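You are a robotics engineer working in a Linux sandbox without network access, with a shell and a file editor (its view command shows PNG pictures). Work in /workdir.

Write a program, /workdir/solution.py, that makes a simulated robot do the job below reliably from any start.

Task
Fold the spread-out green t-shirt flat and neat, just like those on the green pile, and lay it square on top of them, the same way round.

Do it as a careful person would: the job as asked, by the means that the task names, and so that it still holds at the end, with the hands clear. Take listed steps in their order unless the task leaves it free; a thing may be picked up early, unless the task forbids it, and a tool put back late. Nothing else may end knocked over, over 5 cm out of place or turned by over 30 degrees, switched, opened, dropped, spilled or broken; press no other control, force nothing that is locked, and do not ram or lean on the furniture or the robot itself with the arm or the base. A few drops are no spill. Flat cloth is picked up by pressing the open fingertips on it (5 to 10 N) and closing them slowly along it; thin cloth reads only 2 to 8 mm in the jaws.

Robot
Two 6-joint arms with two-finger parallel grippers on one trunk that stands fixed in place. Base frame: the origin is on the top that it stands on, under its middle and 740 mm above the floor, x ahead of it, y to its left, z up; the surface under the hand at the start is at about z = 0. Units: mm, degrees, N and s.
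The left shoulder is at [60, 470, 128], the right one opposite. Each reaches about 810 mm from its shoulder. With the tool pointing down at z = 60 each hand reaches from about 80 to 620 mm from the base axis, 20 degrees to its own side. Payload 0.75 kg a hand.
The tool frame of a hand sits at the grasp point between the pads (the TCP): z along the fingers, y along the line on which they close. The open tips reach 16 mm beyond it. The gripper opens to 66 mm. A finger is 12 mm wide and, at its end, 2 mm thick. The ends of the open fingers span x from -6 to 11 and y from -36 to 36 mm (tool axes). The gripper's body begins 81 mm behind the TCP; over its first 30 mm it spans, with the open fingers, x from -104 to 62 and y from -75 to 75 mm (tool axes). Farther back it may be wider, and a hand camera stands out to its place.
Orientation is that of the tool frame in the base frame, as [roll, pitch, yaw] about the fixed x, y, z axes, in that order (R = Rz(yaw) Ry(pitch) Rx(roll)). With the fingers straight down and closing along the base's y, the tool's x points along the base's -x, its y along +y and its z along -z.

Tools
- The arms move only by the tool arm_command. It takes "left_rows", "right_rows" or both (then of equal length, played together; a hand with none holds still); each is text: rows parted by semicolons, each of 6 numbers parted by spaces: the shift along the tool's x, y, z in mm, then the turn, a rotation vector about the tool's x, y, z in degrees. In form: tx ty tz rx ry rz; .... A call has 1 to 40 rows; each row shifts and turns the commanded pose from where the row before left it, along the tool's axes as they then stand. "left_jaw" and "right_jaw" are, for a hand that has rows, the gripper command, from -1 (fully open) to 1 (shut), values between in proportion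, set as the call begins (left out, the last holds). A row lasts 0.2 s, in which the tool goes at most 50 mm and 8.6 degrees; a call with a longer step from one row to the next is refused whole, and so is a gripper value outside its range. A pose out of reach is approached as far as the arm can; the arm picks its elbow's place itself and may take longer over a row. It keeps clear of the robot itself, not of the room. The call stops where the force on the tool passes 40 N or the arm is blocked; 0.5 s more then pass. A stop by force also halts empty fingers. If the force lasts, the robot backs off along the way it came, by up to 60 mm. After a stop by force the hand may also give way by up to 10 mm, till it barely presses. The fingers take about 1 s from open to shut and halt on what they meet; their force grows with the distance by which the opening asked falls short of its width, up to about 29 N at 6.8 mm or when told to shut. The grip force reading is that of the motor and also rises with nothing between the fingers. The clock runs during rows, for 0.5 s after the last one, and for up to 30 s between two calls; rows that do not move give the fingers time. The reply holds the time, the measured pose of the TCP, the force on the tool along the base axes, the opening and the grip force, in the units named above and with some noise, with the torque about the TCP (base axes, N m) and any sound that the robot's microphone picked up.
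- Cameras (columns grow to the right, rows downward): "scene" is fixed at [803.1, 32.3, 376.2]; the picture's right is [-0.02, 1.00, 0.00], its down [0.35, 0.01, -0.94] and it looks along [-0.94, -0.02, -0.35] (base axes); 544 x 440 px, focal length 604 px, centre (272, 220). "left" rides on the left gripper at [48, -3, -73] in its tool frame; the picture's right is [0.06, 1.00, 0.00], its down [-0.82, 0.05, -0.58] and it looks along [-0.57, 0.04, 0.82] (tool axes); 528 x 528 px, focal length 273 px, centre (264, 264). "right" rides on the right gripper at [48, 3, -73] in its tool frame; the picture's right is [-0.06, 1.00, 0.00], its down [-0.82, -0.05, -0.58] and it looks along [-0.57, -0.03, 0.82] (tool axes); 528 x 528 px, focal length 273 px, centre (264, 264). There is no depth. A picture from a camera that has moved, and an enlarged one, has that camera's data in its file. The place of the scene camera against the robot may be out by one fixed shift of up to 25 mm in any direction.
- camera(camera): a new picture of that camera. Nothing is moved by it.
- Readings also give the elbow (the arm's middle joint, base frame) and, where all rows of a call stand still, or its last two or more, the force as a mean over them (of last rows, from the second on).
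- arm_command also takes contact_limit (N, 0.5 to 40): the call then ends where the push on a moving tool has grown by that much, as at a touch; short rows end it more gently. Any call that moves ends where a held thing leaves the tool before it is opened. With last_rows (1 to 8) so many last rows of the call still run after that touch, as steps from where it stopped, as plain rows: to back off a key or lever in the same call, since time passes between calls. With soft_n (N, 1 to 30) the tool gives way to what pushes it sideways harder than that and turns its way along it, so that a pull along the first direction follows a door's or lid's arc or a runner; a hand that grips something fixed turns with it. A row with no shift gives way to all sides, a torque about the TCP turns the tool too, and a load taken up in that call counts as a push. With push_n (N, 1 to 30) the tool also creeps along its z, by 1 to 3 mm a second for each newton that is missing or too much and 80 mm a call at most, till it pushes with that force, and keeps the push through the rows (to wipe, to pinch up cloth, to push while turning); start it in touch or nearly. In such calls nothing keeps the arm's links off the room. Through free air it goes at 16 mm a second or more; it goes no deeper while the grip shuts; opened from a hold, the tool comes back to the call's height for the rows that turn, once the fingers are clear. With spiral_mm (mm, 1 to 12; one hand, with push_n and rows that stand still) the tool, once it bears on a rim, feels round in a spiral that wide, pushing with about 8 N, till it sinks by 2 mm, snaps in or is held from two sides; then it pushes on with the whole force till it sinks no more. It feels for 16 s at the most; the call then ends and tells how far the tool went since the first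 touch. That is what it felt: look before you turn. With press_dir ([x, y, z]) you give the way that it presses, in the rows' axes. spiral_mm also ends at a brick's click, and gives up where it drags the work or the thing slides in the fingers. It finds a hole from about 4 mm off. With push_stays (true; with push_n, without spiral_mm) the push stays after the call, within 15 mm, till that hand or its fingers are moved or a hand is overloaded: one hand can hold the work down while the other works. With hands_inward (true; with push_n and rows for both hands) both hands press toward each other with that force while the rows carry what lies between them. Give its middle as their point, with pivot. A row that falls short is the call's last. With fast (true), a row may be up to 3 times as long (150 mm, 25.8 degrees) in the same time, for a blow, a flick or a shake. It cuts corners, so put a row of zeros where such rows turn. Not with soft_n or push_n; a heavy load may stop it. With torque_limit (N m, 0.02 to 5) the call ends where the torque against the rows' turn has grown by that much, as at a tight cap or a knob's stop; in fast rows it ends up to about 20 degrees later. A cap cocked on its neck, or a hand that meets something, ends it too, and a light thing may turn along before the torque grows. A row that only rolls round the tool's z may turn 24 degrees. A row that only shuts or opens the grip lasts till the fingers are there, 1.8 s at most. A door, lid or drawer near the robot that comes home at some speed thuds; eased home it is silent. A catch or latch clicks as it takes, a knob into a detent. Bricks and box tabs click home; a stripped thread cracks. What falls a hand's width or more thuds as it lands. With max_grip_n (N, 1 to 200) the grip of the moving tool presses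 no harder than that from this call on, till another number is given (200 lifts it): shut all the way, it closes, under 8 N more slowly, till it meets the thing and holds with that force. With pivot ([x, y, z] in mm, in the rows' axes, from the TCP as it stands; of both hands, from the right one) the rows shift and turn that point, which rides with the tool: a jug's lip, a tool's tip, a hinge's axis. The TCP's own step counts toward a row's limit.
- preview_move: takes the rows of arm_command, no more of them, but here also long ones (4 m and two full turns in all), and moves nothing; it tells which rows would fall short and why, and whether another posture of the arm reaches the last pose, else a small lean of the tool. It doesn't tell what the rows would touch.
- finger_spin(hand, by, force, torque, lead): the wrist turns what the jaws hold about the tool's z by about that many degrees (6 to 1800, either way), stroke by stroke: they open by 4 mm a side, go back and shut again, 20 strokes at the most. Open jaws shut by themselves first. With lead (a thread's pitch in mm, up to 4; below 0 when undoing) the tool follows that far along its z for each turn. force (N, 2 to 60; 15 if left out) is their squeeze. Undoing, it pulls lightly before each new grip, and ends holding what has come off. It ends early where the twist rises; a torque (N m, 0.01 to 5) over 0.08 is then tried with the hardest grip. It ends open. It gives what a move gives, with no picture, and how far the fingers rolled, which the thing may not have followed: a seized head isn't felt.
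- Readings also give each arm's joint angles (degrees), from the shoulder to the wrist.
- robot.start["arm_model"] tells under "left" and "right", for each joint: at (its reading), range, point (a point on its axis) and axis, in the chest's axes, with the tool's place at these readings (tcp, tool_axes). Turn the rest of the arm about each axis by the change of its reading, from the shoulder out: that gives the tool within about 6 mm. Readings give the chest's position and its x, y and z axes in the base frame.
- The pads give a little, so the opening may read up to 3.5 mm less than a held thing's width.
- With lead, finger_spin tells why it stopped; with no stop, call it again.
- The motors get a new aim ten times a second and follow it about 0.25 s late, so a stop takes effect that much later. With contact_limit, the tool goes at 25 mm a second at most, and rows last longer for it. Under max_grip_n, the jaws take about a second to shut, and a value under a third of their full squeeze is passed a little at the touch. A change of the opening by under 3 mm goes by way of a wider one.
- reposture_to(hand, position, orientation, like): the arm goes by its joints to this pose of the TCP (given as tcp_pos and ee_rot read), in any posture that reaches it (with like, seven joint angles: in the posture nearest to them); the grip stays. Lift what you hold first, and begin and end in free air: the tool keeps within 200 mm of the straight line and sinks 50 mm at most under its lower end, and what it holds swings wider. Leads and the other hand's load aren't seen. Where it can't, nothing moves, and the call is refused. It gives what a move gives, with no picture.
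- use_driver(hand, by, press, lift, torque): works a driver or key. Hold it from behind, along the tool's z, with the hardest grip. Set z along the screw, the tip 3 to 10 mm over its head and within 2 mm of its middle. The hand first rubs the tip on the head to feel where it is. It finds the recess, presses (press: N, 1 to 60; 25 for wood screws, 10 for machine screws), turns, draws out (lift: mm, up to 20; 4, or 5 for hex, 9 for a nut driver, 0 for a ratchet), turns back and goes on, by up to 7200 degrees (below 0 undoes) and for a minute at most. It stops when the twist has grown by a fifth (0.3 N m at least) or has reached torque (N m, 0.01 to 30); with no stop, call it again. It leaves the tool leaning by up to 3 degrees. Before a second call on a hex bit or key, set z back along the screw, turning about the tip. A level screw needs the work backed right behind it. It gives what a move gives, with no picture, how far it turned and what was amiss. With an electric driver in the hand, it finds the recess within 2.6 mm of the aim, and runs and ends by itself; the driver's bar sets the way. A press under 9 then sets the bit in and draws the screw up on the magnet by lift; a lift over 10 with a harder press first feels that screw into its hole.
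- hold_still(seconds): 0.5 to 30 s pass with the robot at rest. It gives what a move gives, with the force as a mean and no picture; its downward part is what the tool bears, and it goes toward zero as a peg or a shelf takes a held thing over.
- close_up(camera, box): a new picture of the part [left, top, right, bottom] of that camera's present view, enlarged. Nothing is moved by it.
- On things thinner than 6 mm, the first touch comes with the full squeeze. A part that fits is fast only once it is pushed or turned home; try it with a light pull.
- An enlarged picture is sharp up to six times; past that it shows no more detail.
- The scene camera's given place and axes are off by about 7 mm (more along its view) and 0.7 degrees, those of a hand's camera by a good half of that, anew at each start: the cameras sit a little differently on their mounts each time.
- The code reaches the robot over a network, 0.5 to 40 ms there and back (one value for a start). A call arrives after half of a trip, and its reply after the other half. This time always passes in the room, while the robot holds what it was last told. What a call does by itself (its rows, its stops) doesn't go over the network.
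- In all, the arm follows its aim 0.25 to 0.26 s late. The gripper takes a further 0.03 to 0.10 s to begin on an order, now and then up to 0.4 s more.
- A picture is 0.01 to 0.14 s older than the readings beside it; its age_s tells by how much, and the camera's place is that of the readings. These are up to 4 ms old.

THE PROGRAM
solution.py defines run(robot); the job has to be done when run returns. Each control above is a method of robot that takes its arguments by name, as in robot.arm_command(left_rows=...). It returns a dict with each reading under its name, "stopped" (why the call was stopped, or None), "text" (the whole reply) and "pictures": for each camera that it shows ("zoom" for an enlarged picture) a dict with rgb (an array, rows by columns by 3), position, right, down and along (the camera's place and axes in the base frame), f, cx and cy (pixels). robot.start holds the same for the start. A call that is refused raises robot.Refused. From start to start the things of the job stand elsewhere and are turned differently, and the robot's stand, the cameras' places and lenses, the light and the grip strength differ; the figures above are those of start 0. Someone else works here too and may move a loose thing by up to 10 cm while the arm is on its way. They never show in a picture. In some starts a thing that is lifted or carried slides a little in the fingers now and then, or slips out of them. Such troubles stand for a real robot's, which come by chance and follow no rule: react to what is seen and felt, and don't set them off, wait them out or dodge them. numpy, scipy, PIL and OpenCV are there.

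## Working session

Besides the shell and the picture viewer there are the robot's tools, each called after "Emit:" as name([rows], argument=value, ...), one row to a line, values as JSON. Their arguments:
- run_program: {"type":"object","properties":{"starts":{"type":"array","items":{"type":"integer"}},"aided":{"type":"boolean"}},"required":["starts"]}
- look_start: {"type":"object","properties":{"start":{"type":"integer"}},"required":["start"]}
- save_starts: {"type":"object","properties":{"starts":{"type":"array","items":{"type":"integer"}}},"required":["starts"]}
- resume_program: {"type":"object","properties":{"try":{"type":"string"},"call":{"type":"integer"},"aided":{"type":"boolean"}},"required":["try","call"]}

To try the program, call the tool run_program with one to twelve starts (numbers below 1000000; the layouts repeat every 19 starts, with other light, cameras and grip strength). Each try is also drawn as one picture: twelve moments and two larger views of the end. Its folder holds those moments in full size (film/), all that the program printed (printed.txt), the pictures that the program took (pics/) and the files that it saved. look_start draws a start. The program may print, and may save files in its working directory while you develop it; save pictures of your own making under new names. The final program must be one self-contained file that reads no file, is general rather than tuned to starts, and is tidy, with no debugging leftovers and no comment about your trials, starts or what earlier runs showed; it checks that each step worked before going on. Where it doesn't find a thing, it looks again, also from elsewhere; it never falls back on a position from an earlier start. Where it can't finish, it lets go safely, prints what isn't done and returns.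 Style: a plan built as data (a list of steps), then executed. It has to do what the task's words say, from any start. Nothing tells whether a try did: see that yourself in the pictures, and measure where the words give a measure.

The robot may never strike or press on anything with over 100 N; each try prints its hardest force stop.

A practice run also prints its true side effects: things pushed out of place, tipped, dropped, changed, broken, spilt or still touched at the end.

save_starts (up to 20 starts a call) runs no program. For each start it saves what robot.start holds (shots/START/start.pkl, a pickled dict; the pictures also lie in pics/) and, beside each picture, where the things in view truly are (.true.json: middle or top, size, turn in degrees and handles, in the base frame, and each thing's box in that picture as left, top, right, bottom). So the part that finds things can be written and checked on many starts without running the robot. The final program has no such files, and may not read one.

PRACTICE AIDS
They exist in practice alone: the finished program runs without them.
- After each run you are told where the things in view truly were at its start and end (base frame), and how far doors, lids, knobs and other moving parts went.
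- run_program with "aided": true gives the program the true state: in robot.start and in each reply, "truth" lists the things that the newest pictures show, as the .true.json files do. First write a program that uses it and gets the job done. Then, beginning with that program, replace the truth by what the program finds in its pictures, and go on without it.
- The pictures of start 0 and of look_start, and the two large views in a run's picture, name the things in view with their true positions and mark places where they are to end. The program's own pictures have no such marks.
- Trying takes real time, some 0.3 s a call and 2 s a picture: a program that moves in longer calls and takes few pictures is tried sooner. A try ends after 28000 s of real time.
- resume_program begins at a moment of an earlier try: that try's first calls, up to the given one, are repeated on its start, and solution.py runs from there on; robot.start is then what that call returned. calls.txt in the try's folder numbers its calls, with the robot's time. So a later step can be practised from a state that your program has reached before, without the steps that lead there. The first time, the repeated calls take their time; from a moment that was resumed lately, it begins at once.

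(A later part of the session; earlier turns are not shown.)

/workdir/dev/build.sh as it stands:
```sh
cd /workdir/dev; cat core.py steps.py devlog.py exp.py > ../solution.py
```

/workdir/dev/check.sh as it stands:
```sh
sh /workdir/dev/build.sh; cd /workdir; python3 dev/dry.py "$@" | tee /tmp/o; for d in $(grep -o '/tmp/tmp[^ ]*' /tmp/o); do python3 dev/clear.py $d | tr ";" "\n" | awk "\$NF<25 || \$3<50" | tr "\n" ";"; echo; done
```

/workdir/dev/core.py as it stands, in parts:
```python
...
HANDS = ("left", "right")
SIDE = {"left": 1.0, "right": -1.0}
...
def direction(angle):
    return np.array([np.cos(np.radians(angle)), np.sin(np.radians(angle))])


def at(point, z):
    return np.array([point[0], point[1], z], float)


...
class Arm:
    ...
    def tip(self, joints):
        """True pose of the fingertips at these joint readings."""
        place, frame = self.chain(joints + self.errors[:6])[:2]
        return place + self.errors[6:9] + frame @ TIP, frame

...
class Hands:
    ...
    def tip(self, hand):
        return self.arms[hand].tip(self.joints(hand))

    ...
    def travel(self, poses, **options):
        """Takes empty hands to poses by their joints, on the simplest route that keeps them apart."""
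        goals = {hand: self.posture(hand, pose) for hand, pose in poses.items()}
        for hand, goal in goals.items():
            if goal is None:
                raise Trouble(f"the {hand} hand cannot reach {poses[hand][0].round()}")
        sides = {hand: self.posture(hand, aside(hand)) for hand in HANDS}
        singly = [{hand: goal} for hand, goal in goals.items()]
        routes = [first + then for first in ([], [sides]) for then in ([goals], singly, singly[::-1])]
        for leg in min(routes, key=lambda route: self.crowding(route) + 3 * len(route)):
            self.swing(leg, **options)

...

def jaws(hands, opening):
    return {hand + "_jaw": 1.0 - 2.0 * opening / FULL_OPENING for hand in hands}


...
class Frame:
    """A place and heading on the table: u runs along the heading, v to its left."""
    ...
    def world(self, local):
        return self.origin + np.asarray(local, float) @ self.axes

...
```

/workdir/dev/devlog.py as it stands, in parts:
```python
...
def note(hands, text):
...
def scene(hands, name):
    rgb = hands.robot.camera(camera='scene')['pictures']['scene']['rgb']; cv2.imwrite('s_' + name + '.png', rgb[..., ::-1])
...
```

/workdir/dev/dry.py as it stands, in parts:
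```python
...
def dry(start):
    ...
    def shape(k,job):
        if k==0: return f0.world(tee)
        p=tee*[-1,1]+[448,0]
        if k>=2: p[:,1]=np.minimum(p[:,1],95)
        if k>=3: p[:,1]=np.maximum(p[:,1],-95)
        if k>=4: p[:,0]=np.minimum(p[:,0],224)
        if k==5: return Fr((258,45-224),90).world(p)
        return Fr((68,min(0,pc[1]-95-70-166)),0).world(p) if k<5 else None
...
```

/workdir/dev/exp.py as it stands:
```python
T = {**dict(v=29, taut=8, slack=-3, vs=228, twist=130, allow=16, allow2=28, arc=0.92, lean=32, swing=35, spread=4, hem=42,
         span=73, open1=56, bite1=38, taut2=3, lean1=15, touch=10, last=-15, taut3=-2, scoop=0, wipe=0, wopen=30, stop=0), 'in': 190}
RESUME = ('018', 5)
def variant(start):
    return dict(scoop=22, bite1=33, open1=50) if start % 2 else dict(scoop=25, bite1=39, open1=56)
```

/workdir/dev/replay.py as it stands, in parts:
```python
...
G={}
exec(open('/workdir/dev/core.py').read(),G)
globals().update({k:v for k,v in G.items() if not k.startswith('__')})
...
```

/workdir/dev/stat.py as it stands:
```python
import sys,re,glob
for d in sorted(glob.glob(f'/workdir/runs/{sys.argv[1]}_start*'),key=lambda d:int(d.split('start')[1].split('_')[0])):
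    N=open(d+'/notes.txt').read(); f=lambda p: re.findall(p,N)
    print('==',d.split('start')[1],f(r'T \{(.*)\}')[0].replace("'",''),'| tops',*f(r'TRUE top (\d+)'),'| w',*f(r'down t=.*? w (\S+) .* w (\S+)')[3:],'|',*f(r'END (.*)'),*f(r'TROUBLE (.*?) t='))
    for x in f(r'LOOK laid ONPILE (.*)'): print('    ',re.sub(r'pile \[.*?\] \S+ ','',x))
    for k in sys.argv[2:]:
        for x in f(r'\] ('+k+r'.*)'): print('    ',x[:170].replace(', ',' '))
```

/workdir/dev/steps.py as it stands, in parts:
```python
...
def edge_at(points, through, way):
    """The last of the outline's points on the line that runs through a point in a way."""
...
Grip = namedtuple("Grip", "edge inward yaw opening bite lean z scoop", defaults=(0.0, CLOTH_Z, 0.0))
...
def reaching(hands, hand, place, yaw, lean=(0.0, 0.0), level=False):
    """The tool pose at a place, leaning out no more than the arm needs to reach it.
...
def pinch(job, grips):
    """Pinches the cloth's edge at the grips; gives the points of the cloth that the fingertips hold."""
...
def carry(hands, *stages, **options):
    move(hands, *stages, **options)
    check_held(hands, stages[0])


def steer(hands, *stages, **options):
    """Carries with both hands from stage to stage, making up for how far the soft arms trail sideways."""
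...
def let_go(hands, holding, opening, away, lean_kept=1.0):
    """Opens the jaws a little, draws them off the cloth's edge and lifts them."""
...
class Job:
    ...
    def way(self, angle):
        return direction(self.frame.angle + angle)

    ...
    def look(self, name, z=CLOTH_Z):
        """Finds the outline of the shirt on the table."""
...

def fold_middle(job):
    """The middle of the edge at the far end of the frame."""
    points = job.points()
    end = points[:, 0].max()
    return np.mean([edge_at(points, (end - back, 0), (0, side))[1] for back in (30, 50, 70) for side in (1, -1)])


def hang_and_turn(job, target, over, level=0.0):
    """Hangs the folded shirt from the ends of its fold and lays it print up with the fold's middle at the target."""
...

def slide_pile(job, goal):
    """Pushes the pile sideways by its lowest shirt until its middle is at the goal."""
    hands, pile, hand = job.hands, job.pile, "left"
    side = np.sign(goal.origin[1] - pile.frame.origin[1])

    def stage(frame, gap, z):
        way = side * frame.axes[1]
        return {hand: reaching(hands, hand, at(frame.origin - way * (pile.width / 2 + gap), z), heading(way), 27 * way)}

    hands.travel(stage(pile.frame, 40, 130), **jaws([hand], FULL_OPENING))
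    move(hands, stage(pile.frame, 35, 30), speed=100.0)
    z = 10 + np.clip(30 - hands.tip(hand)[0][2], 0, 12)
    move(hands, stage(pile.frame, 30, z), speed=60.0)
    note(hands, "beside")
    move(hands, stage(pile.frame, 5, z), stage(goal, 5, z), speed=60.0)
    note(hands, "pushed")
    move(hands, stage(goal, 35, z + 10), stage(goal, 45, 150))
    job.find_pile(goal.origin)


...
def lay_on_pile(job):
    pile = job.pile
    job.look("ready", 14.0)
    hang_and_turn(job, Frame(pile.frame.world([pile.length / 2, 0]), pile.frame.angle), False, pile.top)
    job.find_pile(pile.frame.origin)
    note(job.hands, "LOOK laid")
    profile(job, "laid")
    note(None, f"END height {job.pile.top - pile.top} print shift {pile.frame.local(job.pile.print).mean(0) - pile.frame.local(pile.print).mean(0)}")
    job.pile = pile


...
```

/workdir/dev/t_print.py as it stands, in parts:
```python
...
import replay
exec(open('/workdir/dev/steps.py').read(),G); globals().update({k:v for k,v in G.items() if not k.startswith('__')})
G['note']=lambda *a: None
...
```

Emit:
run_program(starts=[191,192,193,194,195,196,197,198,199,200,201,202], aided=true)

```text
start 191: the program ran to its end; ended at 343 s after 197 calls; force stops 0; side effects: none; picture: runs/032_start191/film.png
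truly, at the start (base frame, mm): green t-shirt middle [282.0, 20.0, 2.0], its own corners (two of the hem, then the upper outer ends) [[21.0, 135.0, 2.0], [90.0, -190.0, 2.0], [446.0, -203.0, 3.0], [342.0, 291.0, 3.0]], the middle of its top edge [481.0, 62.0, 2.0], 100% lying open; folded green t-shirt middle [374.0, 459.0, 52.0], turned 90.0 degrees; folded green t-shirt middle [368.0, 465.0, 31.0], turned 91.0 degrees; folded green t-shirt middle [365.0, 461.0, 10.0], turned 89.0 degrees
truly, at the end (base frame, mm): green t-shirt middle [381.0, 449.0, 77.0], its own corners (two of the hem, then the upper outer ends) [[285.0, 410.0, 69.0], [302.0, 518.0, 74.0], [339.0, 424.0, 80.0], [325.0, 476.0, 81.0]], the middle of its top edge [272.0, 476.0, 64.0], 28% lying open; folded green t-shirt middle [366.0, 448.0, 52.0], turned 86.0 degrees; folded green t-shirt middle [362.0, 455.0, 31.0], turned 86.0 degrees; folded green t-shirt middle [360.0, 455.0, 10.0], turned 86.0 degrees

start 192: the program ran to its end; ended at 344 s after 197 calls; force stops 0; side effects: none; picture: runs/032_start192/film.png
truly, at the start (base frame, mm): green t-shirt middle [284.0, -69.0, 2.0], its own corners (two of the hem, then the upper outer ends) [[53.0, 99.0, 2.0], [52.0, -234.0, 2.0], [397.0, -322.0, 3.0], [400.0, 183.0, 3.0]], the middle of its top edge [487.0, -70.0, 2.0], 100% lying open; folded green t-shirt middle [324.0, 359.0, 52.0], turned 90.0 degrees; folded green t-shirt middle [318.0, 365.0, 31.0], turned 91.0 degrees; folded green t-shirt middle [315.0, 361.0, 10.0], turned 89.0 degrees
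truly, at the end (base frame, mm): green t-shirt middle [331.0, 361.0, 76.0], its own corners (two of the hem, then the upper outer ends) [[248.0, 310.0, 70.0], [253.0, 424.0, 69.0], [284.0, 338.0, 74.0], [259.0, 366.0, 75.0]], the middle of its top edge [215.0, 370.0, 64.0], 29% lying open; folded green t-shirt middle [321.0, 353.0, 52.0], turned 88.0 degrees; folded green t-shirt middle [317.0, 360.0, 31.0], turned 88.0 degrees; folded green t-shirt middle [314.0, 360.0, 10.0], turned 88.0 degrees

start 193: the program ran to its end; ended at 346 s after 197 calls; force stops 0; side effects: none; picture: runs/032_start193/film.png
truly, at the start (base frame, mm): green t-shirt middle [264.0, 73.0, 2.0], its own corners (two of the hem, then the upper outer ends) [[13.0, 209.0, 2.0], [56.0, -122.0, 2.0], [410.0, -163.0, 3.0], [346.0, 338.0, 3.0]], the middle of its top edge [465.0, 98.0, 2.0], 100% lying open; folded green t-shirt middle [324.0, 509.0, 52.0], turned 90.0 degrees; folded green t-shirt middle [318.0, 515.0, 31.0], turned 91.0 degrees; folded green t-shirt middle [315.0, 511.0, 10.0], turned 89.0 degrees
truly, at the end (base frame, mm): green t-shirt middle [342.0, 503.0, 75.0], its own corners (two of the hem, then the upper outer ends) [[261.0, 456.0, 78.0], [254.0, 578.0, 65.0], [292.0, 470.0, 69.0], [278.0, 518.0, 75.0]], the middle of its top edge [229.0, 507.0, 64.0], 30% lying open; folded green t-shirt middle [325.0, 503.0, 52.0], turned 86.0 degrees; folded green t-shirt middle [321.0, 510.0, 31.0], turned 87.0 degrees; folded green t-shirt middle [320.0, 510.0, 10.0], turned 87.0 degrees

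start 194: the program ran to its end; ended at 341 s after 197 calls; force stops 0; side effects: none; picture: runs/032_start194/film.png
truly, at the start (base frame, mm): green t-shirt middle [320.0, 83.0, 2.0], its own corners (two of the hem, then the upper outer ends) [[71.0, 221.0, 2.0], [110.0, -110.0, 2.0], [464.0, -154.0, 3.0], [404.0, 347.0, 3.0]], the middle of its top edge [522.0, 107.0, 2.0], 100% lying open; folded green t-shirt middle [374.0, 509.0, 52.0], turned 90.0 degrees; folded green t-shirt middle [368.0, 515.0, 31.0], turned 91.0 degrees; folded green t-shirt middle [365.0, 511.0, 10.0], turned 89.0 degrees
truly, at the end (base frame, mm): green t-shirt middle [387.0, 503.0, 75.0], its own corners (two of the hem, then the upper outer ends) [[300.0, 425.0, 75.0], [299.0, 613.0, 43.0], [343.0, 475.0, 67.0], [329.0, 496.0, 74.0]], the middle of its top edge [275.0, 501.0, 66.0], 30% lying open; folded green t-shirt middle [368.0, 498.0, 52.0], turned 87.0 degrees; folded green t-shirt middle [363.0, 502.0, 31.0], turned 88.0 degrees; folded green t-shirt middle [363.0, 501.0, 10.0], turned 88.0 degrees

start 195: the program ran to its end; ended at 334 s after 197 calls; force stops 0; side effects: none; picture: runs/032_start195/film.png
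truly, at the start (base frame, mm): green t-shirt middle [316.0, -49.0, 2.0], its own corners (two of the hem, then the upper outer ends) [[90.0, 124.0, 2.0], [79.0, -208.0, 2.0], [423.0, -305.0, 3.0], [439.0, 199.0, 3.0]], the middle of its top edge [519.0, -56.0, 2.0], 100% lying open; folded green t-shirt middle [374.0, 359.0, 52.0], turned 90.0 degrees; folded green t-shirt middle [368.0, 365.0, 31.0], turned 91.0 degrees; folded green t-shirt middle [365.0, 361.0, 10.0], turned 89.0 degrees
truly, at the end (base frame, mm): green t-shirt middle [379.0, 371.0, 74.0], its own corners (two of the hem, then the upper outer ends) [[337.0, 250.0, 49.0], [323.0, 483.0, 12.0], [348.0, 366.0, 75.0], [307.0, 355.0, 63.0]], the middle of its top edge [254.0, 380.0, 64.0], 34% lying open; folded green t-shirt middle [368.0, 360.0, 52.0], turned 87.0 degrees; folded green t-shirt middle [363.0, 366.0, 31.0], turned 87.0 degrees; folded green t-shirt middle [361.0, 366.0, 10.0], turned 87.0 degrees

start 196: the program ran to its end; ended at 334 s after 196 calls; force stops 0; side effects: none; picture: runs/032_start196/film.png
truly, at the start (base frame, mm): green t-shirt middle [320.0, -40.0, 2.0], its own corners (two of the hem, then the upper outer ends) [[80.0, 114.0, 2.0], [98.0, -219.0, 2.0], [449.0, -285.0, 3.0], [421.0, 219.0, 3.0]], the middle of its top edge [523.0, -28.0, 2.0], 100% lying open; folded green t-shirt middle [374.0, 359.0, 52.0], turned 90.0 degrees; folded green t-shirt middle [368.0, 365.0, 31.0], turned 91.0 degrees; folded green t-shirt middle [365.0, 361.0, 10.0], turned 89.0 degrees
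truly, at the end (base frame, mm): green t-shirt middle [384.0, 360.0, 76.0], its own corners (two of the hem, then the upper outer ends) [[296.0, 307.0, 69.0], [308.0, 438.0, 68.0], [333.0, 347.0, 70.0], [321.0, 390.0, 79.0]], the middle of its top edge [266.0, 349.0, 64.0], 30% lying open; folded green t-shirt middle [368.0, 359.0, 52.0], turned 89.0 degrees; folded green t-shirt middle [363.0, 363.0, 31.0], turned 89.0 degrees; folded green t-shirt middle [361.0, 365.0, 10.0], turned 88.0 degrees

start 197: the program ran to its end; ended at 340 s after 197 calls; force stops 0; side effects: none; picture: runs/032_start197/film.png
truly, at the start (base frame, mm): green t-shirt middle [297.0, -35.0, 2.0], its own corners (two of the hem, then the upper outer ends) [[64.0, 130.0, 2.0], [67.0, -203.0, 2.0], [414.0, -286.0, 3.0], [410.0, 218.0, 3.0]], the middle of its top edge [500.0, -33.0, 2.0], 100% lying open; folded green t-shirt middle [324.0, 409.0, 52.0], turned 90.0 degrees; folded green t-shirt middle [318.0, 415.0, 31.0], turned 91.0 degrees; folded green t-shirt middle [315.0, 411.0, 10.0], turned 89.0 degrees
truly, at the end (base frame, mm): green t-shirt middle [338.0, 408.0, 76.0], its own corners (two of the hem, then the upper outer ends) [[299.0, 308.0, 43.0], [254.0, 507.0, 65.0], [292.0, 392.0, 77.0], [261.0, 372.0, 66.0]], the middle of its top edge [232.0, 432.0, 64.0], 31% lying open; folded green t-shirt middle [330.0, 412.0, 52.0], turned 87.0 degrees; folded green t-shirt middle [326.0, 415.0, 31.0], turned 88.0 degrees; folded green t-shirt middle [323.0, 413.0, 10.0], turned 88.0 degrees

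start 198: the program ran to its end; ended at 344 s after 197 calls; force stops 0; side effects: none; picture: runs/032_start198/film.png
truly, at the start (base frame, mm): green t-shirt middle [314.0, -54.0, 2.0], its own corners (two of the hem, then the upper outer ends) [[71.0, 96.0, 2.0], [95.0, -236.0, 2.0], [447.0, -297.0, 3.0], [411.0, 206.0, 3.0]], the middle of its top edge [516.0, -39.0, 2.0], 100% lying open; folded green t-shirt middle [374.0, 409.0, 52.0], turned 90.0 degrees; folded green t-shirt middle [368.0, 415.0, 31.0], turned 91.0 degrees; folded green t-shirt middle [365.0, 411.0, 10.0], turned 89.0 degrees
truly, at the end (base frame, mm): green t-shirt middle [399.0, 408.0, 75.0], its own corners (two of the hem, then the upper outer ends) [[306.0, 352.0, 71.0], [330.0, 475.0, 84.0], [344.0, 412.0, 68.0], [336.0, 419.0, 74.0]], the middle of its top edge [293.0, 399.0, 64.0], 29% lying open; folded green t-shirt middle [377.0, 409.0, 52.0], turned 87.0 degrees; folded green t-shirt middle [373.0, 415.0, 31.0], turned 88.0 degrees; folded green t-shirt middle [370.0, 413.0, 10.0], turned 88.0 degrees

start 199: the program ran to its end; ended at 333 s after 198 calls; force stops 0; side effects: none; picture: runs/032_start199/film.png
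truly, at the start (base frame, mm): green t-shirt middle [324.0, -100.0, 2.0], its own corners (two of the hem, then the upper outer ends) [[108.0, 87.0, 2.0], [79.0, -245.0, 2.0], [415.0, -361.0, 3.0], [459.0, 141.0, 3.0]], the middle of its top edge [526.0, -118.0, 2.0], 100% lying open; folded green t-shirt middle [374.0, 309.0, 52.0], turned 90.0 degrees; folded green t-shirt middle [368.0, 315.0, 31.0], turned 91.0 degrees; folded green t-shirt middle [365.0, 311.0, 10.0], turned 89.0 degrees
truly, at the end (base frame, mm): green t-shirt middle [397.0, 308.0, 76.0], its own corners (two of the hem, then the upper outer ends) [[307.0, 245.0, 67.0], [321.0, 402.0, 67.0], [353.0, 274.0, 77.0], [340.0, 329.0, 86.0]], the middle of its top edge [280.0, 294.0, 64.0], 30% lying open; folded green t-shirt middle [378.0, 308.0, 52.0], turned 87.0 degrees; folded green t-shirt middle [374.0, 314.0, 31.0], turned 88.0 degrees; folded green t-shirt middle [370.0, 313.0, 10.0], turned 87.0 degrees

start 200: the program ran to its end; ended at 350 s after 196 calls; force stops 0; side effects: none; picture: runs/032_start200/film.png
truly, at the start (base frame, mm): green t-shirt middle [297.0, 20.0, 2.0], its own corners (two of the hem, then the upper outer ends) [[61.0, 180.0, 2.0], [71.0, -153.0, 2.0], [419.0, -229.0, 3.0], [404.0, 276.0, 3.0]], the middle of its top edge [500.0, 26.0, 2.0], 100% lying open; folded green t-shirt middle [374.0, 409.0, 52.0], turned 90.0 degrees; folded green t-shirt middle [368.0, 415.0, 31.0], turned 91.0 degrees; folded green t-shirt middle [365.0, 411.0, 10.0], turned 89.0 degrees
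truly, at the end (base frame, mm): green t-shirt middle [387.0, 407.0, 74.0], its own corners (two of the hem, then the upper outer ends) [[326.0, 335.0, 66.0], [304.0, 490.0, 73.0], [336.0, 373.0, 73.0], [312.0, 423.0, 78.0]], the middle of its top edge [267.0, 397.0, 64.0], 31% lying open; folded green t-shirt middle [365.0, 406.0, 52.0], turned 89.0 degrees; folded green t-shirt middle [360.0, 409.0, 31.0], turned 90.0 degrees; folded green t-shirt middle [358.0, 409.0, 10.0], turned 89.0 degrees

start 201: the program ran to its end; ended at 336 s after 196 calls; force stops 0; side effects: none; picture: runs/032_start201/film.png
truly, at the start (base frame, mm): green t-shirt middle [301.0, -2.0, 2.0], its own corners (two of the hem, then the upper outer ends) [[55.0, 141.0, 2.0], [87.0, -190.0, 2.0], [439.0, -243.0, 3.0], [391.0, 260.0, 3.0]], the middle of its top edge [503.0, 17.0, 2.0], 100% lying open; folded green t-shirt middle [374.0, 409.0, 52.0], turned 90.0 degrees; folded green t-shirt middle [368.0, 415.0, 31.0], turned 91.0 degrees; folded green t-shirt middle [365.0, 411.0, 10.0], turned 89.0 degrees
truly, at the end (base frame, mm): green t-shirt middle [398.0, 410.0, 74.0], its own corners (two of the hem, then the upper outer ends) [[339.0, 303.0, 49.0], [316.0, 496.0, 66.0], [335.0, 390.0, 69.0], [349.0, 401.0, 70.0]], the middle of its top edge [275.0, 404.0, 64.0], 33% lying open; folded green t-shirt middle [374.0, 407.0, 52.0], turned 90.0 degrees; folded green t-shirt middle [369.0, 410.0, 31.0], turned 89.0 degrees; folded green t-shirt middle [367.0, 403.0, 10.0], turned 89.0 degrees

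start 202: the program ran to its end; ended at 340 s after 196 calls; force stops 0; side effects: none; picture: runs/032_start202/film.png
truly, at the start (base frame, mm): green t-shirt middle [290.0, -15.0, 2.0], its own corners (two of the hem, then the upper outer ends) [[74.0, 172.0, 2.0], [45.0, -160.0, 2.0], [382.0, -276.0, 3.0], [426.0, 227.0, 3.0]], the middle of its top edge [492.0, -32.0, 2.0], 100% lying open; folded green t-shirt middle [374.0, 409.0, 52.0], turned 90.0 degrees; folded green t-shirt middle [368.0, 415.0, 31.0], turned 91.0 degrees; folded green t-shirt middle [365.0, 411.0, 10.0], turned 89.0 degrees
truly, at the end (base frame, mm): green t-shirt middle [398.0, 409.0, 75.0], its own corners (two of the hem, then the upper outer ends) [[332.0, 310.0, 62.0], [337.0, 500.0, 75.0], [331.0, 407.0, 66.0], [330.0, 403.0, 76.0]], the middle of its top edge [275.0, 409.0, 64.0], 33% lying open; folded green t-shirt middle [377.0, 402.0, 52.0], turned 87.0 degrees; folded green t-shirt middle [373.0, 409.0, 31.0], turned 88.0 degrees; folded green t-shirt middle [371.0, 409.0, 10.0], turned 87.0 degrees
```

```bash
cd /workdir && python3 dev/stat.py 032 && python3 dev/ends.py 032
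```

```text
== 191 scoop: 22, bite1: 33, open1: 50 | tops 24 43 37 41 40 40 | w ('5.7', '5.7') ('5.4', '5.4') | height 41.0 print shift [-19.1 11.1] 
     top 103 neck [-95. 21.] corners [[114 78] [-79 107] [-94 -89] [106 -82]] hem [[-78 -44] [-69 65]] 
== 192 scoop: 25, bite1: 39, open1: 56 | tops 21 34 48 44 36 36 | w ('6.2', '7.0') ('7.4', '5.6') | height 43.0 print shift [-17.1 18. ] 
     top 96 neck [-106. 12.] corners [[108 -78] [108 84] [-92 109] [-87 -100]] hem [[-71 -46] [-71 69]] 
== 193 scoop: 22, bite1: 33, open1: 50 | tops 20 41 37 42 45 45 | w ('6.8', '5.3') ('6.8', '4.7') | height 36.0 print shift [-5.1 3. ] 
     top 99 neck [-96. -2.] corners [[114 -83] [110 89] [-88 99] [-78 -110]] hem [[-61 -51] [-75 70]] 
== 194 scoop: 25, bite1: 39, open1: 56 | tops 22 28 32 41 42 42 | w ('6.8', '5.8') ('6.5', '6.5') | height 34.0 print shift [-7.5 9. ] 
     top 103 neck [-91. -2.] corners [[124 -75] [107 94] [-90 98] [-64 -103]] hem [[-61 -79] [-75 112]] 
== 195 scoop: 22, bite1: 33, open1: 50 | tops 23 24 47 44 35 35 | w ('5.2', '5.5') ('5.5', '4.1') | height 33.0 print shift [-21.3 14.2] 
     top 99 neck [-114. 13.] corners [[112 -76] [111 102] [-104 109] [-93 -96]] hem [[-39 -111] [-51 122]] 
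== 196 scoop: 25, bite1: 39, open1: 56 | tops 18 30 32 42 37 37 | w ('6.4', '5.7') ('5.7', '5.9') | height 32.0 print shift [-11.7 -4.7] 
     top 99 neck [-100. -14.] corners [[116 -84] [105 96] [-95 87] [-81 -112]] hem [[-70 -55] [-62 77]] 
== 197 scoop: 22, bite1: 33, open1: 50 | tops 19 22 33 35 44 44 | w ('4.0', '6.3') ('6.3', '3.0') | height 31.0 print shift [-5.8 7.2] 
     top 103 neck [-97. 15.] corners [[90 -95] [113 84] [-83 114] [-79 -125]] hem [[-33 -107] [-79 91]] 
== 198 scoop: 25, bite1: 39, open1: 56 | tops 19 26 33 34 43 43 | w ('7.2', '6.9') ('6.0', '6.0') | height 37.0 print shift [3.8 -0.8] 
     top 99 neck [-82. -14.] corners [[121 -77] [113 93] [-87 86] [-59 -119]] hem [[-67 -61] [-51 64]] 
== 199 scoop: 22, bite1: 33, open1: 50 | tops 22 38 39 44 44 44 | w ('6.5', '6.2') ('5.1', '4.1') | height 40.0 print shift [-8.6 -2.6] 
     top 101 neck [-96. -19.] corners [[115 -76] [106 88] [-96 82] [-71 -115]] hem [[-67 -67] [-61 91]] 
== 200 scoop: 25, bite1: 39, open1: 56 | tops 22 28 36 53 43 43 | w ('6.4', '4.8') ('7.2', '5.6') | height 37.0 print shift [-16.7 6.7] 
     top 97 neck [-99. -9.] corners [[134 -69] [110 95] [-97 92] [-68 -114]] hem [[-39 -70] [-62 83]] 
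== 201 scoop: 22, bite1: 33, open1: 50 | tops 23 39 33 43 35 35 | w ('6.0', '5.8') ('6.0', '4.2') | height 39.0 print shift [-13.2 6.6] 
     top 95 neck [-98. -4.] corners [[131 -83] [115 97] [-92 100] [-85 -94]] hem [[-36 -110] [-57 89]] 
== 202 scoop: 25, bite1: 39, open1: 56 | tops 25 34 34 43 42 42 | w ('5.9', '7.0') ('6.2', '5.9') | height 27.0 print shift [-16.6 7.3] 
     top 102 neck [-102. 1.] corners [[120 -71] [114 99] [-96 112] [-76 -107]] hem [[-42 -95] [-46 95]] 
ok
```

View /workdir/pics/t.png

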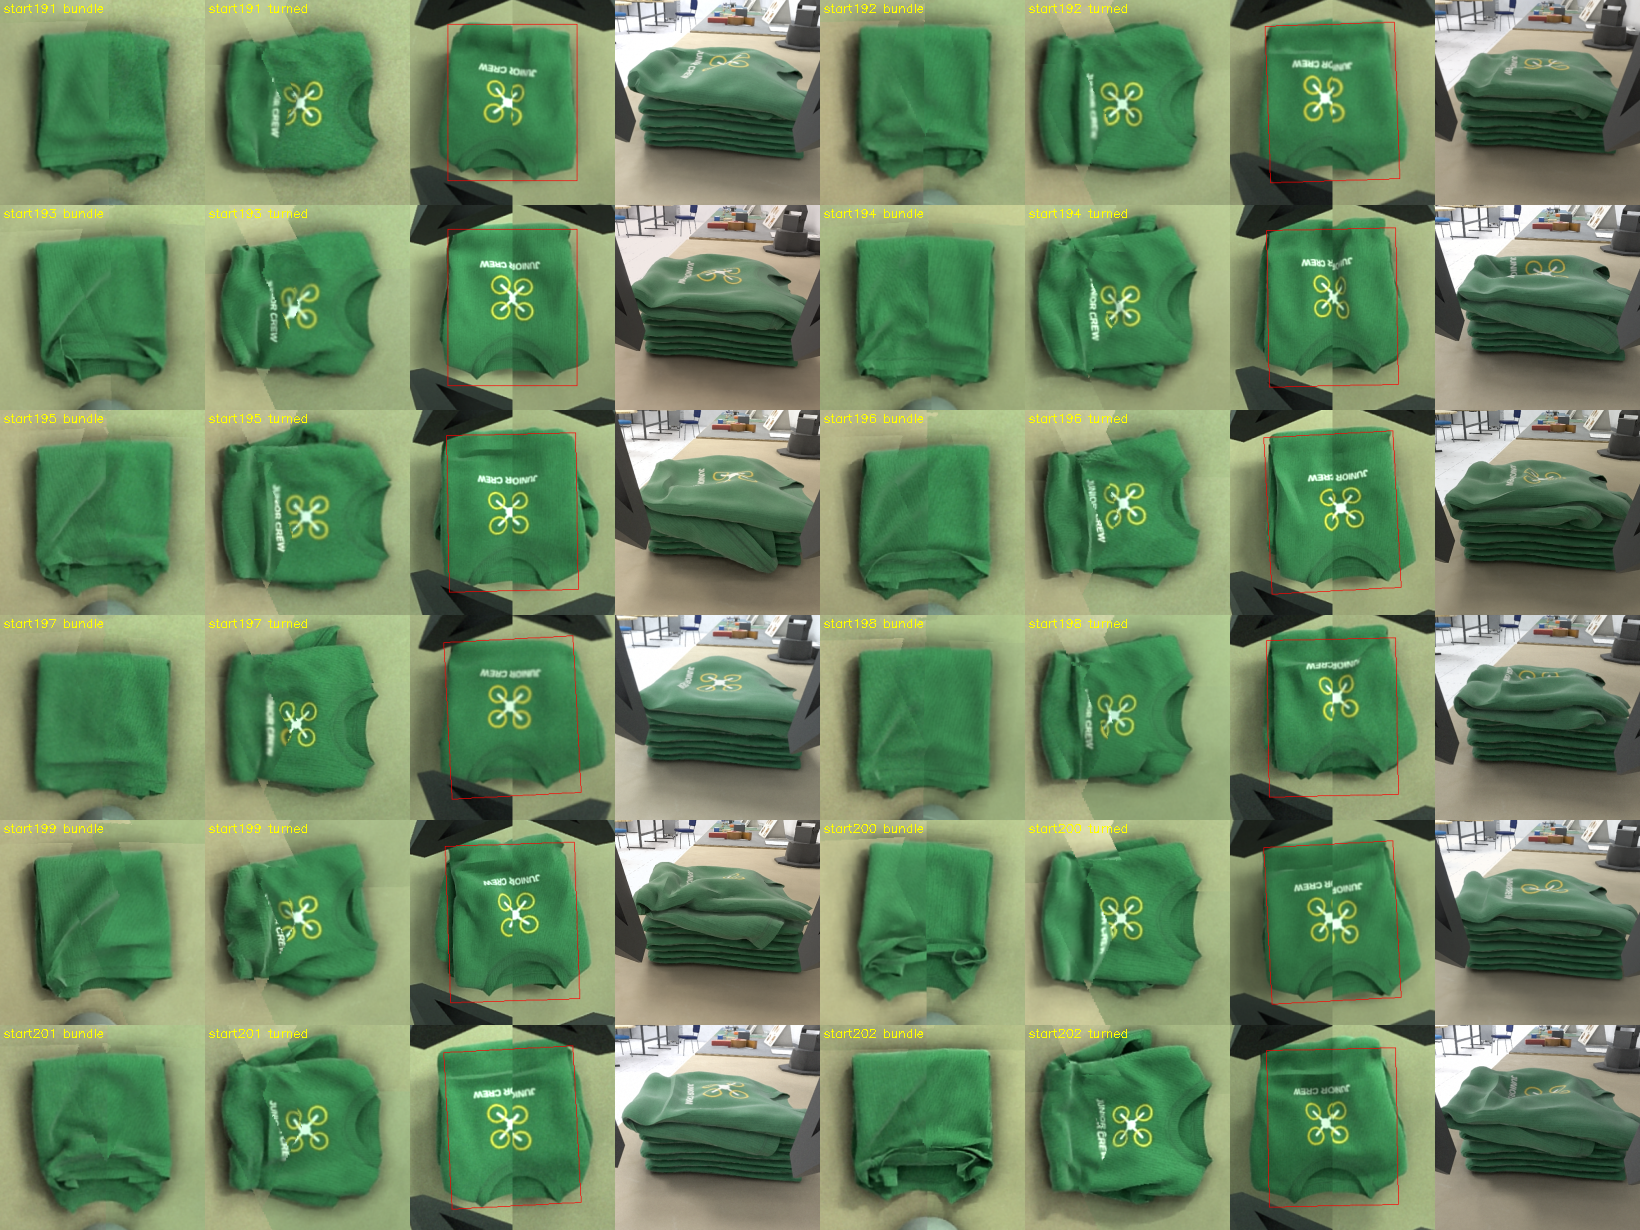

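```bash
cd /workdir && cat > dev/flaps.py <<'E'
"""flaps.py RUN : hem corner spread, cuff spread and corner distances at each look."""
import sys,re,glob,numpy as np
for d in sorted(glob.glob(f'/workdir/runs/{sys.argv[1]}_start*'),key=lambda d:int(d.split('start')[1].split('_')[0])):
    N=open(d+'/notes.txt').read(); s=d.split('start')[1]
    for name,own,cor in re.findall(r'LOOK (side1|bundle|turned) .*?own (\[\[.*?\]\]) corners (\[\[.*?\]\])',N):
        o=np.array(eval(own)); c=np.array(eval(cor))[:,:2]; k=0 if name=='turned' else 1
        c=c[np.argsort(c[:,1-k])]; mid=c[:,k].mean()
        s+=f" | {name} hem {o[0,k]-mid:4.0f} {o[1,k]-mid:4.0f} cuffs {o[2,k]-mid:4.0f} {o[3,k]-mid:4.0f} wid {abs(c[0,k]-c[1,k])} {abs(c[2,k]-c[3,k])}"
    print(s)
E
python3 dev/flaps.py 032; python3 - <<'E'
import cv2,numpy as np,glob
ims=[]
for s in (191,195,197,202):
    f=sorted(glob.glob(f'/workdir/runs/032_start{s}/film/*.png')); print(s,[x.split('_')[-1][:-4] for x in f])
E
grep -E "hover|down|LOOK" runs/032_start195/notes.txt | grep -o "^\[[0-9]*\] [a-zA-Z0-9 ]* t=[0-9.]*" | tr '\n' ';'
```

```text
191 | side1 hem   40  -42 cuffs   44  -34 wid 168 168 | bundle hem   48  -61 cuffs   48  -33 wid 184 185 | turned hem   80  -79 cuffs   25  -22 wid 193 173
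192 | side1 hem   44  -41 cuffs   46  -36 wid 159 196 | bundle hem   47  -49 cuffs   44  -39 wid 174 191 | turned hem   88  -82 cuffs   29   -6 wid 197 182
193 | side1 hem   49  -37 cuffs   47  -39 wid 168 190 | bundle hem   44  -50 cuffs   52  -35 wid 169 188 | turned hem   88  -86 cuffs   38  -16 wid 208 170
194 | side1 hem   40  -62 cuffs   34  -40 wid 182 192 | bundle hem   54  -58 cuffs   33  -43 wid 188 197 | turned hem  111 -114 cuffs   20  -20 wid 197 182
195 | side1 hem   61  -47 cuffs   34  -45 wid 167 189 | bundle hem   64  -62 cuffs   26  -52 wid 164 200 | turned hem  128  -96 cuffs   20    8 wid 195 191
196 | side1 hem   60  -44 cuffs   50  -46 wid 161 197 | bundle hem   48  -62 cuffs   48  -48 wid 161 183 | turned hem   90  -94 cuffs   23  -28 wid 186 177
197 | side1 hem   42  -48 cuffs   33  -47 wid 160 192 | bundle hem   55  -44 cuffs   38  -44 wid 190 190 | turned hem  135  -92 cuffs   35    8 wid 208 179
198 | side1 hem   49  -48 cuffs   50  -39 wid 165 196 | bundle hem   58  -52 cuffs   50  -39 wid 194 197 | turned hem   90  -78 cuffs    6  -20 wid 201 187
199 | side1 hem   50  -42 cuffs   50  -44 wid 155 199 | bundle hem   46  -51 cuffs   63  -30 wid 195 186 | turned hem   85  -96 cuffs   38  -37 wid 183 157
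200 | side1 hem   20  -73 cuffs   50  -25 wid 160 177 | bundle hem   53  -62 cuffs   41  -34 wid 159 186 | turned hem   90 -115 cuffs   29  -26 wid 205 168
201 | side1 hem   77  -29 cuffs   47    4 wid 144 197 | bundle hem   53  -56 cuffs   49    6 wid 146 200 | turned hem  121 -109 cuffs   23   -1 wid 230 171
202 | side1 hem   49  -48 cuffs   36  -35 wid 174 199 | bundle hem   42  -78 cuffs   29  -41 wid 178 194 | turned hem  137  -94 cuffs   14   -5 wid 208 185
191 ['0s', '17s', '43s', '69s', '87s', '108s', '139s', '167s', '197s', '235s', '295s', '343s']
195 ['0s', '18s', '42s', '59s', '80s', '108s', '128s', '163s', '195s', '234s', '297s', '334s']
197 ['0s', '18s', '42s', '59s', '84s', '105s', '131s', '158s', '196s', '234s', '293s', '340s']
202 ['0s', '18s', '43s', '69s', '87s', '108s', '134s', '165s', '194s', '232s', '289s', '340s']
[29] hover t=37.0;[46] LOOK flipped t=63.5;[52] hover t=75.2;[58] down t=87.1;[67] LOOK side0 t=102.2;[73] hover t=114.0;[79] down t=125.6;[88] LOOK side1 t=140.4;[94] hover t=148.4;[100] down t=161.6;[109] LOOK bundle t=171.1;[115] hover t=181.6;[125] down t=200.5;[134] LOOK turned t=214.6;[157] LOOK ready t=258.4;[164] hover t=269.9;[174] down t=289.1;
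```

```bash
cd /workdir && cp dev/steps.py dev/steps_v9.py && python3 - <<'E'
p='dev/steps.py'; s=open(p).read()
a=s.index("def fold_middle(job)"); b=s.index("def slide_pile")
s=s[:a]+'''def hang_and_turn(job, end, target, over, level=0.0):
    """Hangs the folded shirt from the corners of one end and lays it print up with that end's middle at the target."""
    hands, frame, points = job.hands, job.frame, job.points()
    length, last = np.ptp(points[:, 0]), (end * points[:, 0]).max()
    middle = np.mean([edge_at(points, (end * (last - back), 0), (0, side))[1] for back in (50, 70, 90) for side in (1, -1)])
    twist = (target.angle + 180 * (over != (end < 0)) - frame.angle + 180) % 360 - 180
    facing = 90 * np.sign(twist) * (-1 if over else 1)
    grips = {hand: Grip(frame.world(edge_at(points, (0, middle + SIDE[hand] * T['span']), (end, 0))), -end * job.way(0), frame.angle + facing,
                        T['open1'], T['bite1'], 22.0 if SIDE[hand] * facing < 0 else -10.0, 12.0, T['scoop1' if over else 'scoop']) for hand in HANDS}
    pinch(job, grips)
    tips = [hands.tip(hand)[0][:2] for hand in HANDS]
    span = np.linalg.norm(tips[0] - tips[1]) / 2
    start = Frame(np.mean(tips, 0), frame.angle)

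    def stage(place, share, z, lean=0.0, taut=T['taut2']):
        line = Frame(place, frame.angle + share * twist)
        return {hand: reaching(hands, hand, at(line.world([0, SIDE[hand] * (span + taut)]), z), line.angle + facing,
                               grip.lean * direction(line.angle + facing) - lean * target.axes[0]) for hand, grip in grips.items()}

    def landing(u, z, lean=0.0, taut=T['taut2']):
        return stage(target.world([u, 0]), 1, z, lean, taut)

    high = length + T['high']
    drape = level and end > 0
    first = -length - 50 if drape else T['touch'] - length
    lifted, above = start.world([-end * 80, 0]), target.world([first, 0])
    carry(hands, stage(start.origin, 0, 45, taut=0), stage(start.world([-end * 50, 0]), 0, 150), stage(lifted, 0, high), speed=130.0)
    if over: scene(hands, 'h0')
    carry(hands, stage((lifted + above) / 2, 0.5, high + level), landing(first, high + level), speed=110.0)
    if over: scene(hands, 'h1')
    if drape:
        steer(hands, landing(first, length - 15), landing(-length + 30, length - 25), landing(-length + 110, level + 85), speed=90.0)
    else:
        steer(hands, landing(first, high + level - 10), landing(first + 25, level + high - 60), speed=110.0)
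    if over: scene(hands, 'h2')
    steer(hands, landing(T['last'] - 30, level + 60, T['lean1']), landing(T['last'], level + 26, T['lean1'], T['taut3']), speed=110.0)
    note(hands, "down")
    if over: scene(hands, 'h3')
    let_go(hands, HANDS, 44, 20 * target.axes[0], 0.8)
    job.frame = Frame(target.world([-length * (end > 0), 0]), target.angle - 180 * (end < 0))


def turn_print_up(job):
    hang_and_turn(job, T['end'], Frame((258, T['y1']), 90), True)
    job.look("turned", 14.0)


'''+s[b:]
s=s.replace("hang_and_turn(job, Frame(pile.frame.world([pile.length / 2, 0]), pile.frame.angle), False, pile.top)",
"hang_and_turn(job, T['end'], Frame(pile.frame.world([T['end'] * pile.length / 2, 0]), pile.frame.angle + 180 * (T['end'] < 0)), False, pile.top)")
open(p,'w').write(s)
p='dev/exp.py'; s=open(p).read()
s=s[:s.index('RESUME')].replace("scoop=0, wipe=0, wopen=30","scoop=25, scoop1=0, end=1, y1=45, high=30")+'''RESUME = ('018', 5)
def variant(start):
    if start in (191, 192, 193, 196, 199, 200, 0, 3):
        return {'end': -1, 'open1': 64, 'bite1': 50, 'scoop': 28, 'scoop1': 28, 'hem': 30, 'y1': 15, 'in': 160, 'last': -42, 'high': 5, 'touch': 5}
    return {}
'''
open(p,'w').write(s)
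p='dev/dry.py'; s=open(p).read()
s=s.replace("Fr((258,45-224),90)","Fr((258,G['T']['y1']-224),90)")
open(p,'w').write(s)
E
sh dev/check.sh 0 3 4 2 2>&1 | sed 's/.* 103: pole [0-9]* arms [0-9]*;//'
```

```text
TROUBLE turn the folded shirt print up the right hand cannot reach [104. -70.  82.]
0 /tmp/tmpp0zvkpob_start0 [109] TROUBLE the right hand cannot reach [104. -70. 82.] t=153.0
3 /tmp/tmpqg32z_xf_start3 [201] LOOK end t=316.1
4 /tmp/tmpcjxvdy8m_start4 [202] LOOK end t=312.2
2 /tmp/tmp731yi0___start2 [202] LOOK end t=308.4

 112: pole 38 arms 47; 115: pole 35 arms 47; 116: pole 36 arms 49; 117: pole 37 arms 52; 118: pole 49 arms 52; 123: pole 45 arms 46; 125: pole 44 arms 71; 126: pole 44 arms 66; 128: pole 47 arms 51; 132: pole 78 arms 21; 133: pole 89 arms 5;
 122: pole 129 arms 23; 124: pole 130 arms 23; 132: pole 70 arms 13;
 132: pole 69 arms 16;
```

```bash
cd /workdir && python3 - <<'E'
p='dev/steps.py'; s=open(p).read()
s=s.replace('''(end, 0))), -end * job.way(0), frame.angle + facing,''','''(end, 0))), -end * job.way(-SIDE[hand] * splay), frame.angle + facing - SIDE[hand] * splay,''')
s=s.replace('''    facing = 90 * np.sign(twist) * (-1 if over else 1)
''','''    facing, splay = 90 * np.sign(twist) * (-1 if over else 1), 15 * (end < 0)
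''')
s=s.replace('''z), line.angle + facing,
                               grip.lean * direction(line.angle + facing) -''','''z), grip.yaw + share * twist,
                               grip.lean * direction(grip.yaw + share * twist) -''')
open(p,'w').write(s)
p='dev/core.py'; s=open(p).read()
s=s.replace('''        singly = [{hand: goal} for hand, goal in goals.items()]
        routes = [first + then for first in ([], [sides]) for then in ([goals], singly, singly[::-1])]
''','''        routes = [first + then for first in [[]] + orders(sides) for then in orders(goals)]
''')
s=s.replace('''def jaws(hands, opening)''','''def orders(goals):
    """The ways in which hands can go to their goals: together or one after the other."""
    singly = [{hand: goal} for hand, goal in goals.items()]
    return [[goals], singly, singly[::-1]]


def jaws(hands, opening)''')
open(p,'w').write(s)
E
sh dev/check.sh 0 3 4 2 2>&1 | sed 's/.* 103: pole [0-9]* arms [0-9]*;//'
```

```text
0 /tmp/tmpsh3yhwhy_start0 [203] LOOK end t=311.1
3 /tmp/tmpg_bn3pmh_start3 [202] LOOK end t=312.4
4 /tmp/tmp17yyzz8k_start4 [203] LOOK end t=310.7
2 /tmp/tmpvq7eysfg_start2 [203] LOOK end t=306.9
 58: pole 47 arms 89; 79: pole 47 arms 90; 90: pole 362 arms 10; 93: pole 371 arms 11; 94: pole 372 arms 15; 95: pole 372 arms 18; 96: pole 372 arms 18; 97: pole 372 arms 18; 98: pole 372 arms 18; 99: pole 319 arms 14; 100: pole 84 arms 7; 101: pole 84 arms 8; 102: pole 76 arms 8; 113: pole 42 arms 11; 116: pole 40 arms 11; 117: pole 42 arms 14; 118: pole 43 arms 16; 119: pole 50 arms 13; 120: pole 55 arms 15; 121: pole 59 arms 3; 122: pole 58 arms 4; 124: pole 58 arms 1; 129: pole 62 arms 5; 130: pole 83 arms -7; 132: pole 91 arms -7; 133: pole 86 arms -9; 134: pole 94 arms -4; 166: pole 75 arms 7; 169: pole 78 arms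 7; 170: pole 77 arms 9; 171: pole 77 arms 12; 172: pole 77 arms 12; 173: pole 77 arms 16; 174: pole 84 arms -0; 175: pole 85 arms -5; 176: pole 116 arms -3; 179: pole 217 arms 7; 180: pole 195 arms -1; 181: pole 195 arms -1; 182: pole 181 arms -1; 183: pole 196 arms 14;
 112: pole 38 arms 12; 115: pole 37 arms 13; 116: pole 39 arms 15; 117: pole 40 arms 17; 118: pole 47 arms 13; 119: pole 56 arms 13; 120: pole 56 arms 5; 121: pole 58 arms 4; 123: pole 57 arms 1; 128: pole 61 arms 5; 129: pole 83 arms -6; 131: pole 91 arms -6; 132: pole 86 arms -10; 133: pole 94 arms -3; 165: pole 74 arms 9; 168: pole 78 arms 9; 169: pole 77 arms 12; 170: pole 77 arms 15; 171: pole 77 arms 14; 172: pole 77 arms 19; 173: pole 84 arms 2; 174: pole 85 arms -3; 175: pole 113 arms -2; 178: pole 184 arms 9; 179: pole 159 arms 1; 180: pole 159 arms 1; 181: pole 143 arms -9; 182: pole 162 arms 8;
 122: pole 129 arms 23; 124: pole 130 arms 23;
```

```bash
cd /workdir && python3 - <<'E'
p='dev/steps.py'; s=open(p).read()
s=s.replace("15 * (end < 0)","dict(left=0, right=11 * (end < 0 and over))").replace("SIDE[hand] * splay","SIDE[hand] * splay[hand]")
s=s.replace("grip.yaw + share * twist","(line.angle + facing + (1 - share) * splay[hand])")
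s=s.replace("22.0 if SIDE[hand] * facing < 0 else -10.0","22.0 if SIDE[hand] * facing < 0 else -12.0")
open(p,'w').write(s)
E
sh dev/check.sh 0 3 9 2>&1 | sed 's/.* 102: pole [0-9]* arms [0-9]*;//'
```

```text
0 /tmp/tmp6sthteb__start0 [203] LOOK end t=312.9
3 /tmp/tmprsh4jvcb_start3 [202] LOOK end t=314.2
9 /tmp/tmpoe15f50y_start9 [203] LOOK end t=304.5
 113: pole 42 arms 37; 116: pole 37 arms 36; 117: pole 38 arms 38; 118: pole 38 arms 41; 124: pole 49 arms 34; 126: pole 48 arms 67; 127: pole 48 arms 61; 133: pole 83 arms 16; 134: pole 94 arms 19;
 103: pole 117 arms 14; 112: pole 38 arms 37; 115: pole 35 arms 37; 116: pole 36 arms 39; 117: pole 37 arms 41; 118: pole 49 arms 43; 123: pole 48 arms 34; 125: pole 48 arms 68; 126: pole 47 arms 62; 132: pole 82 arms 16; 133: pole 93 arms 21;
 103: pole 112 arms 13;
```

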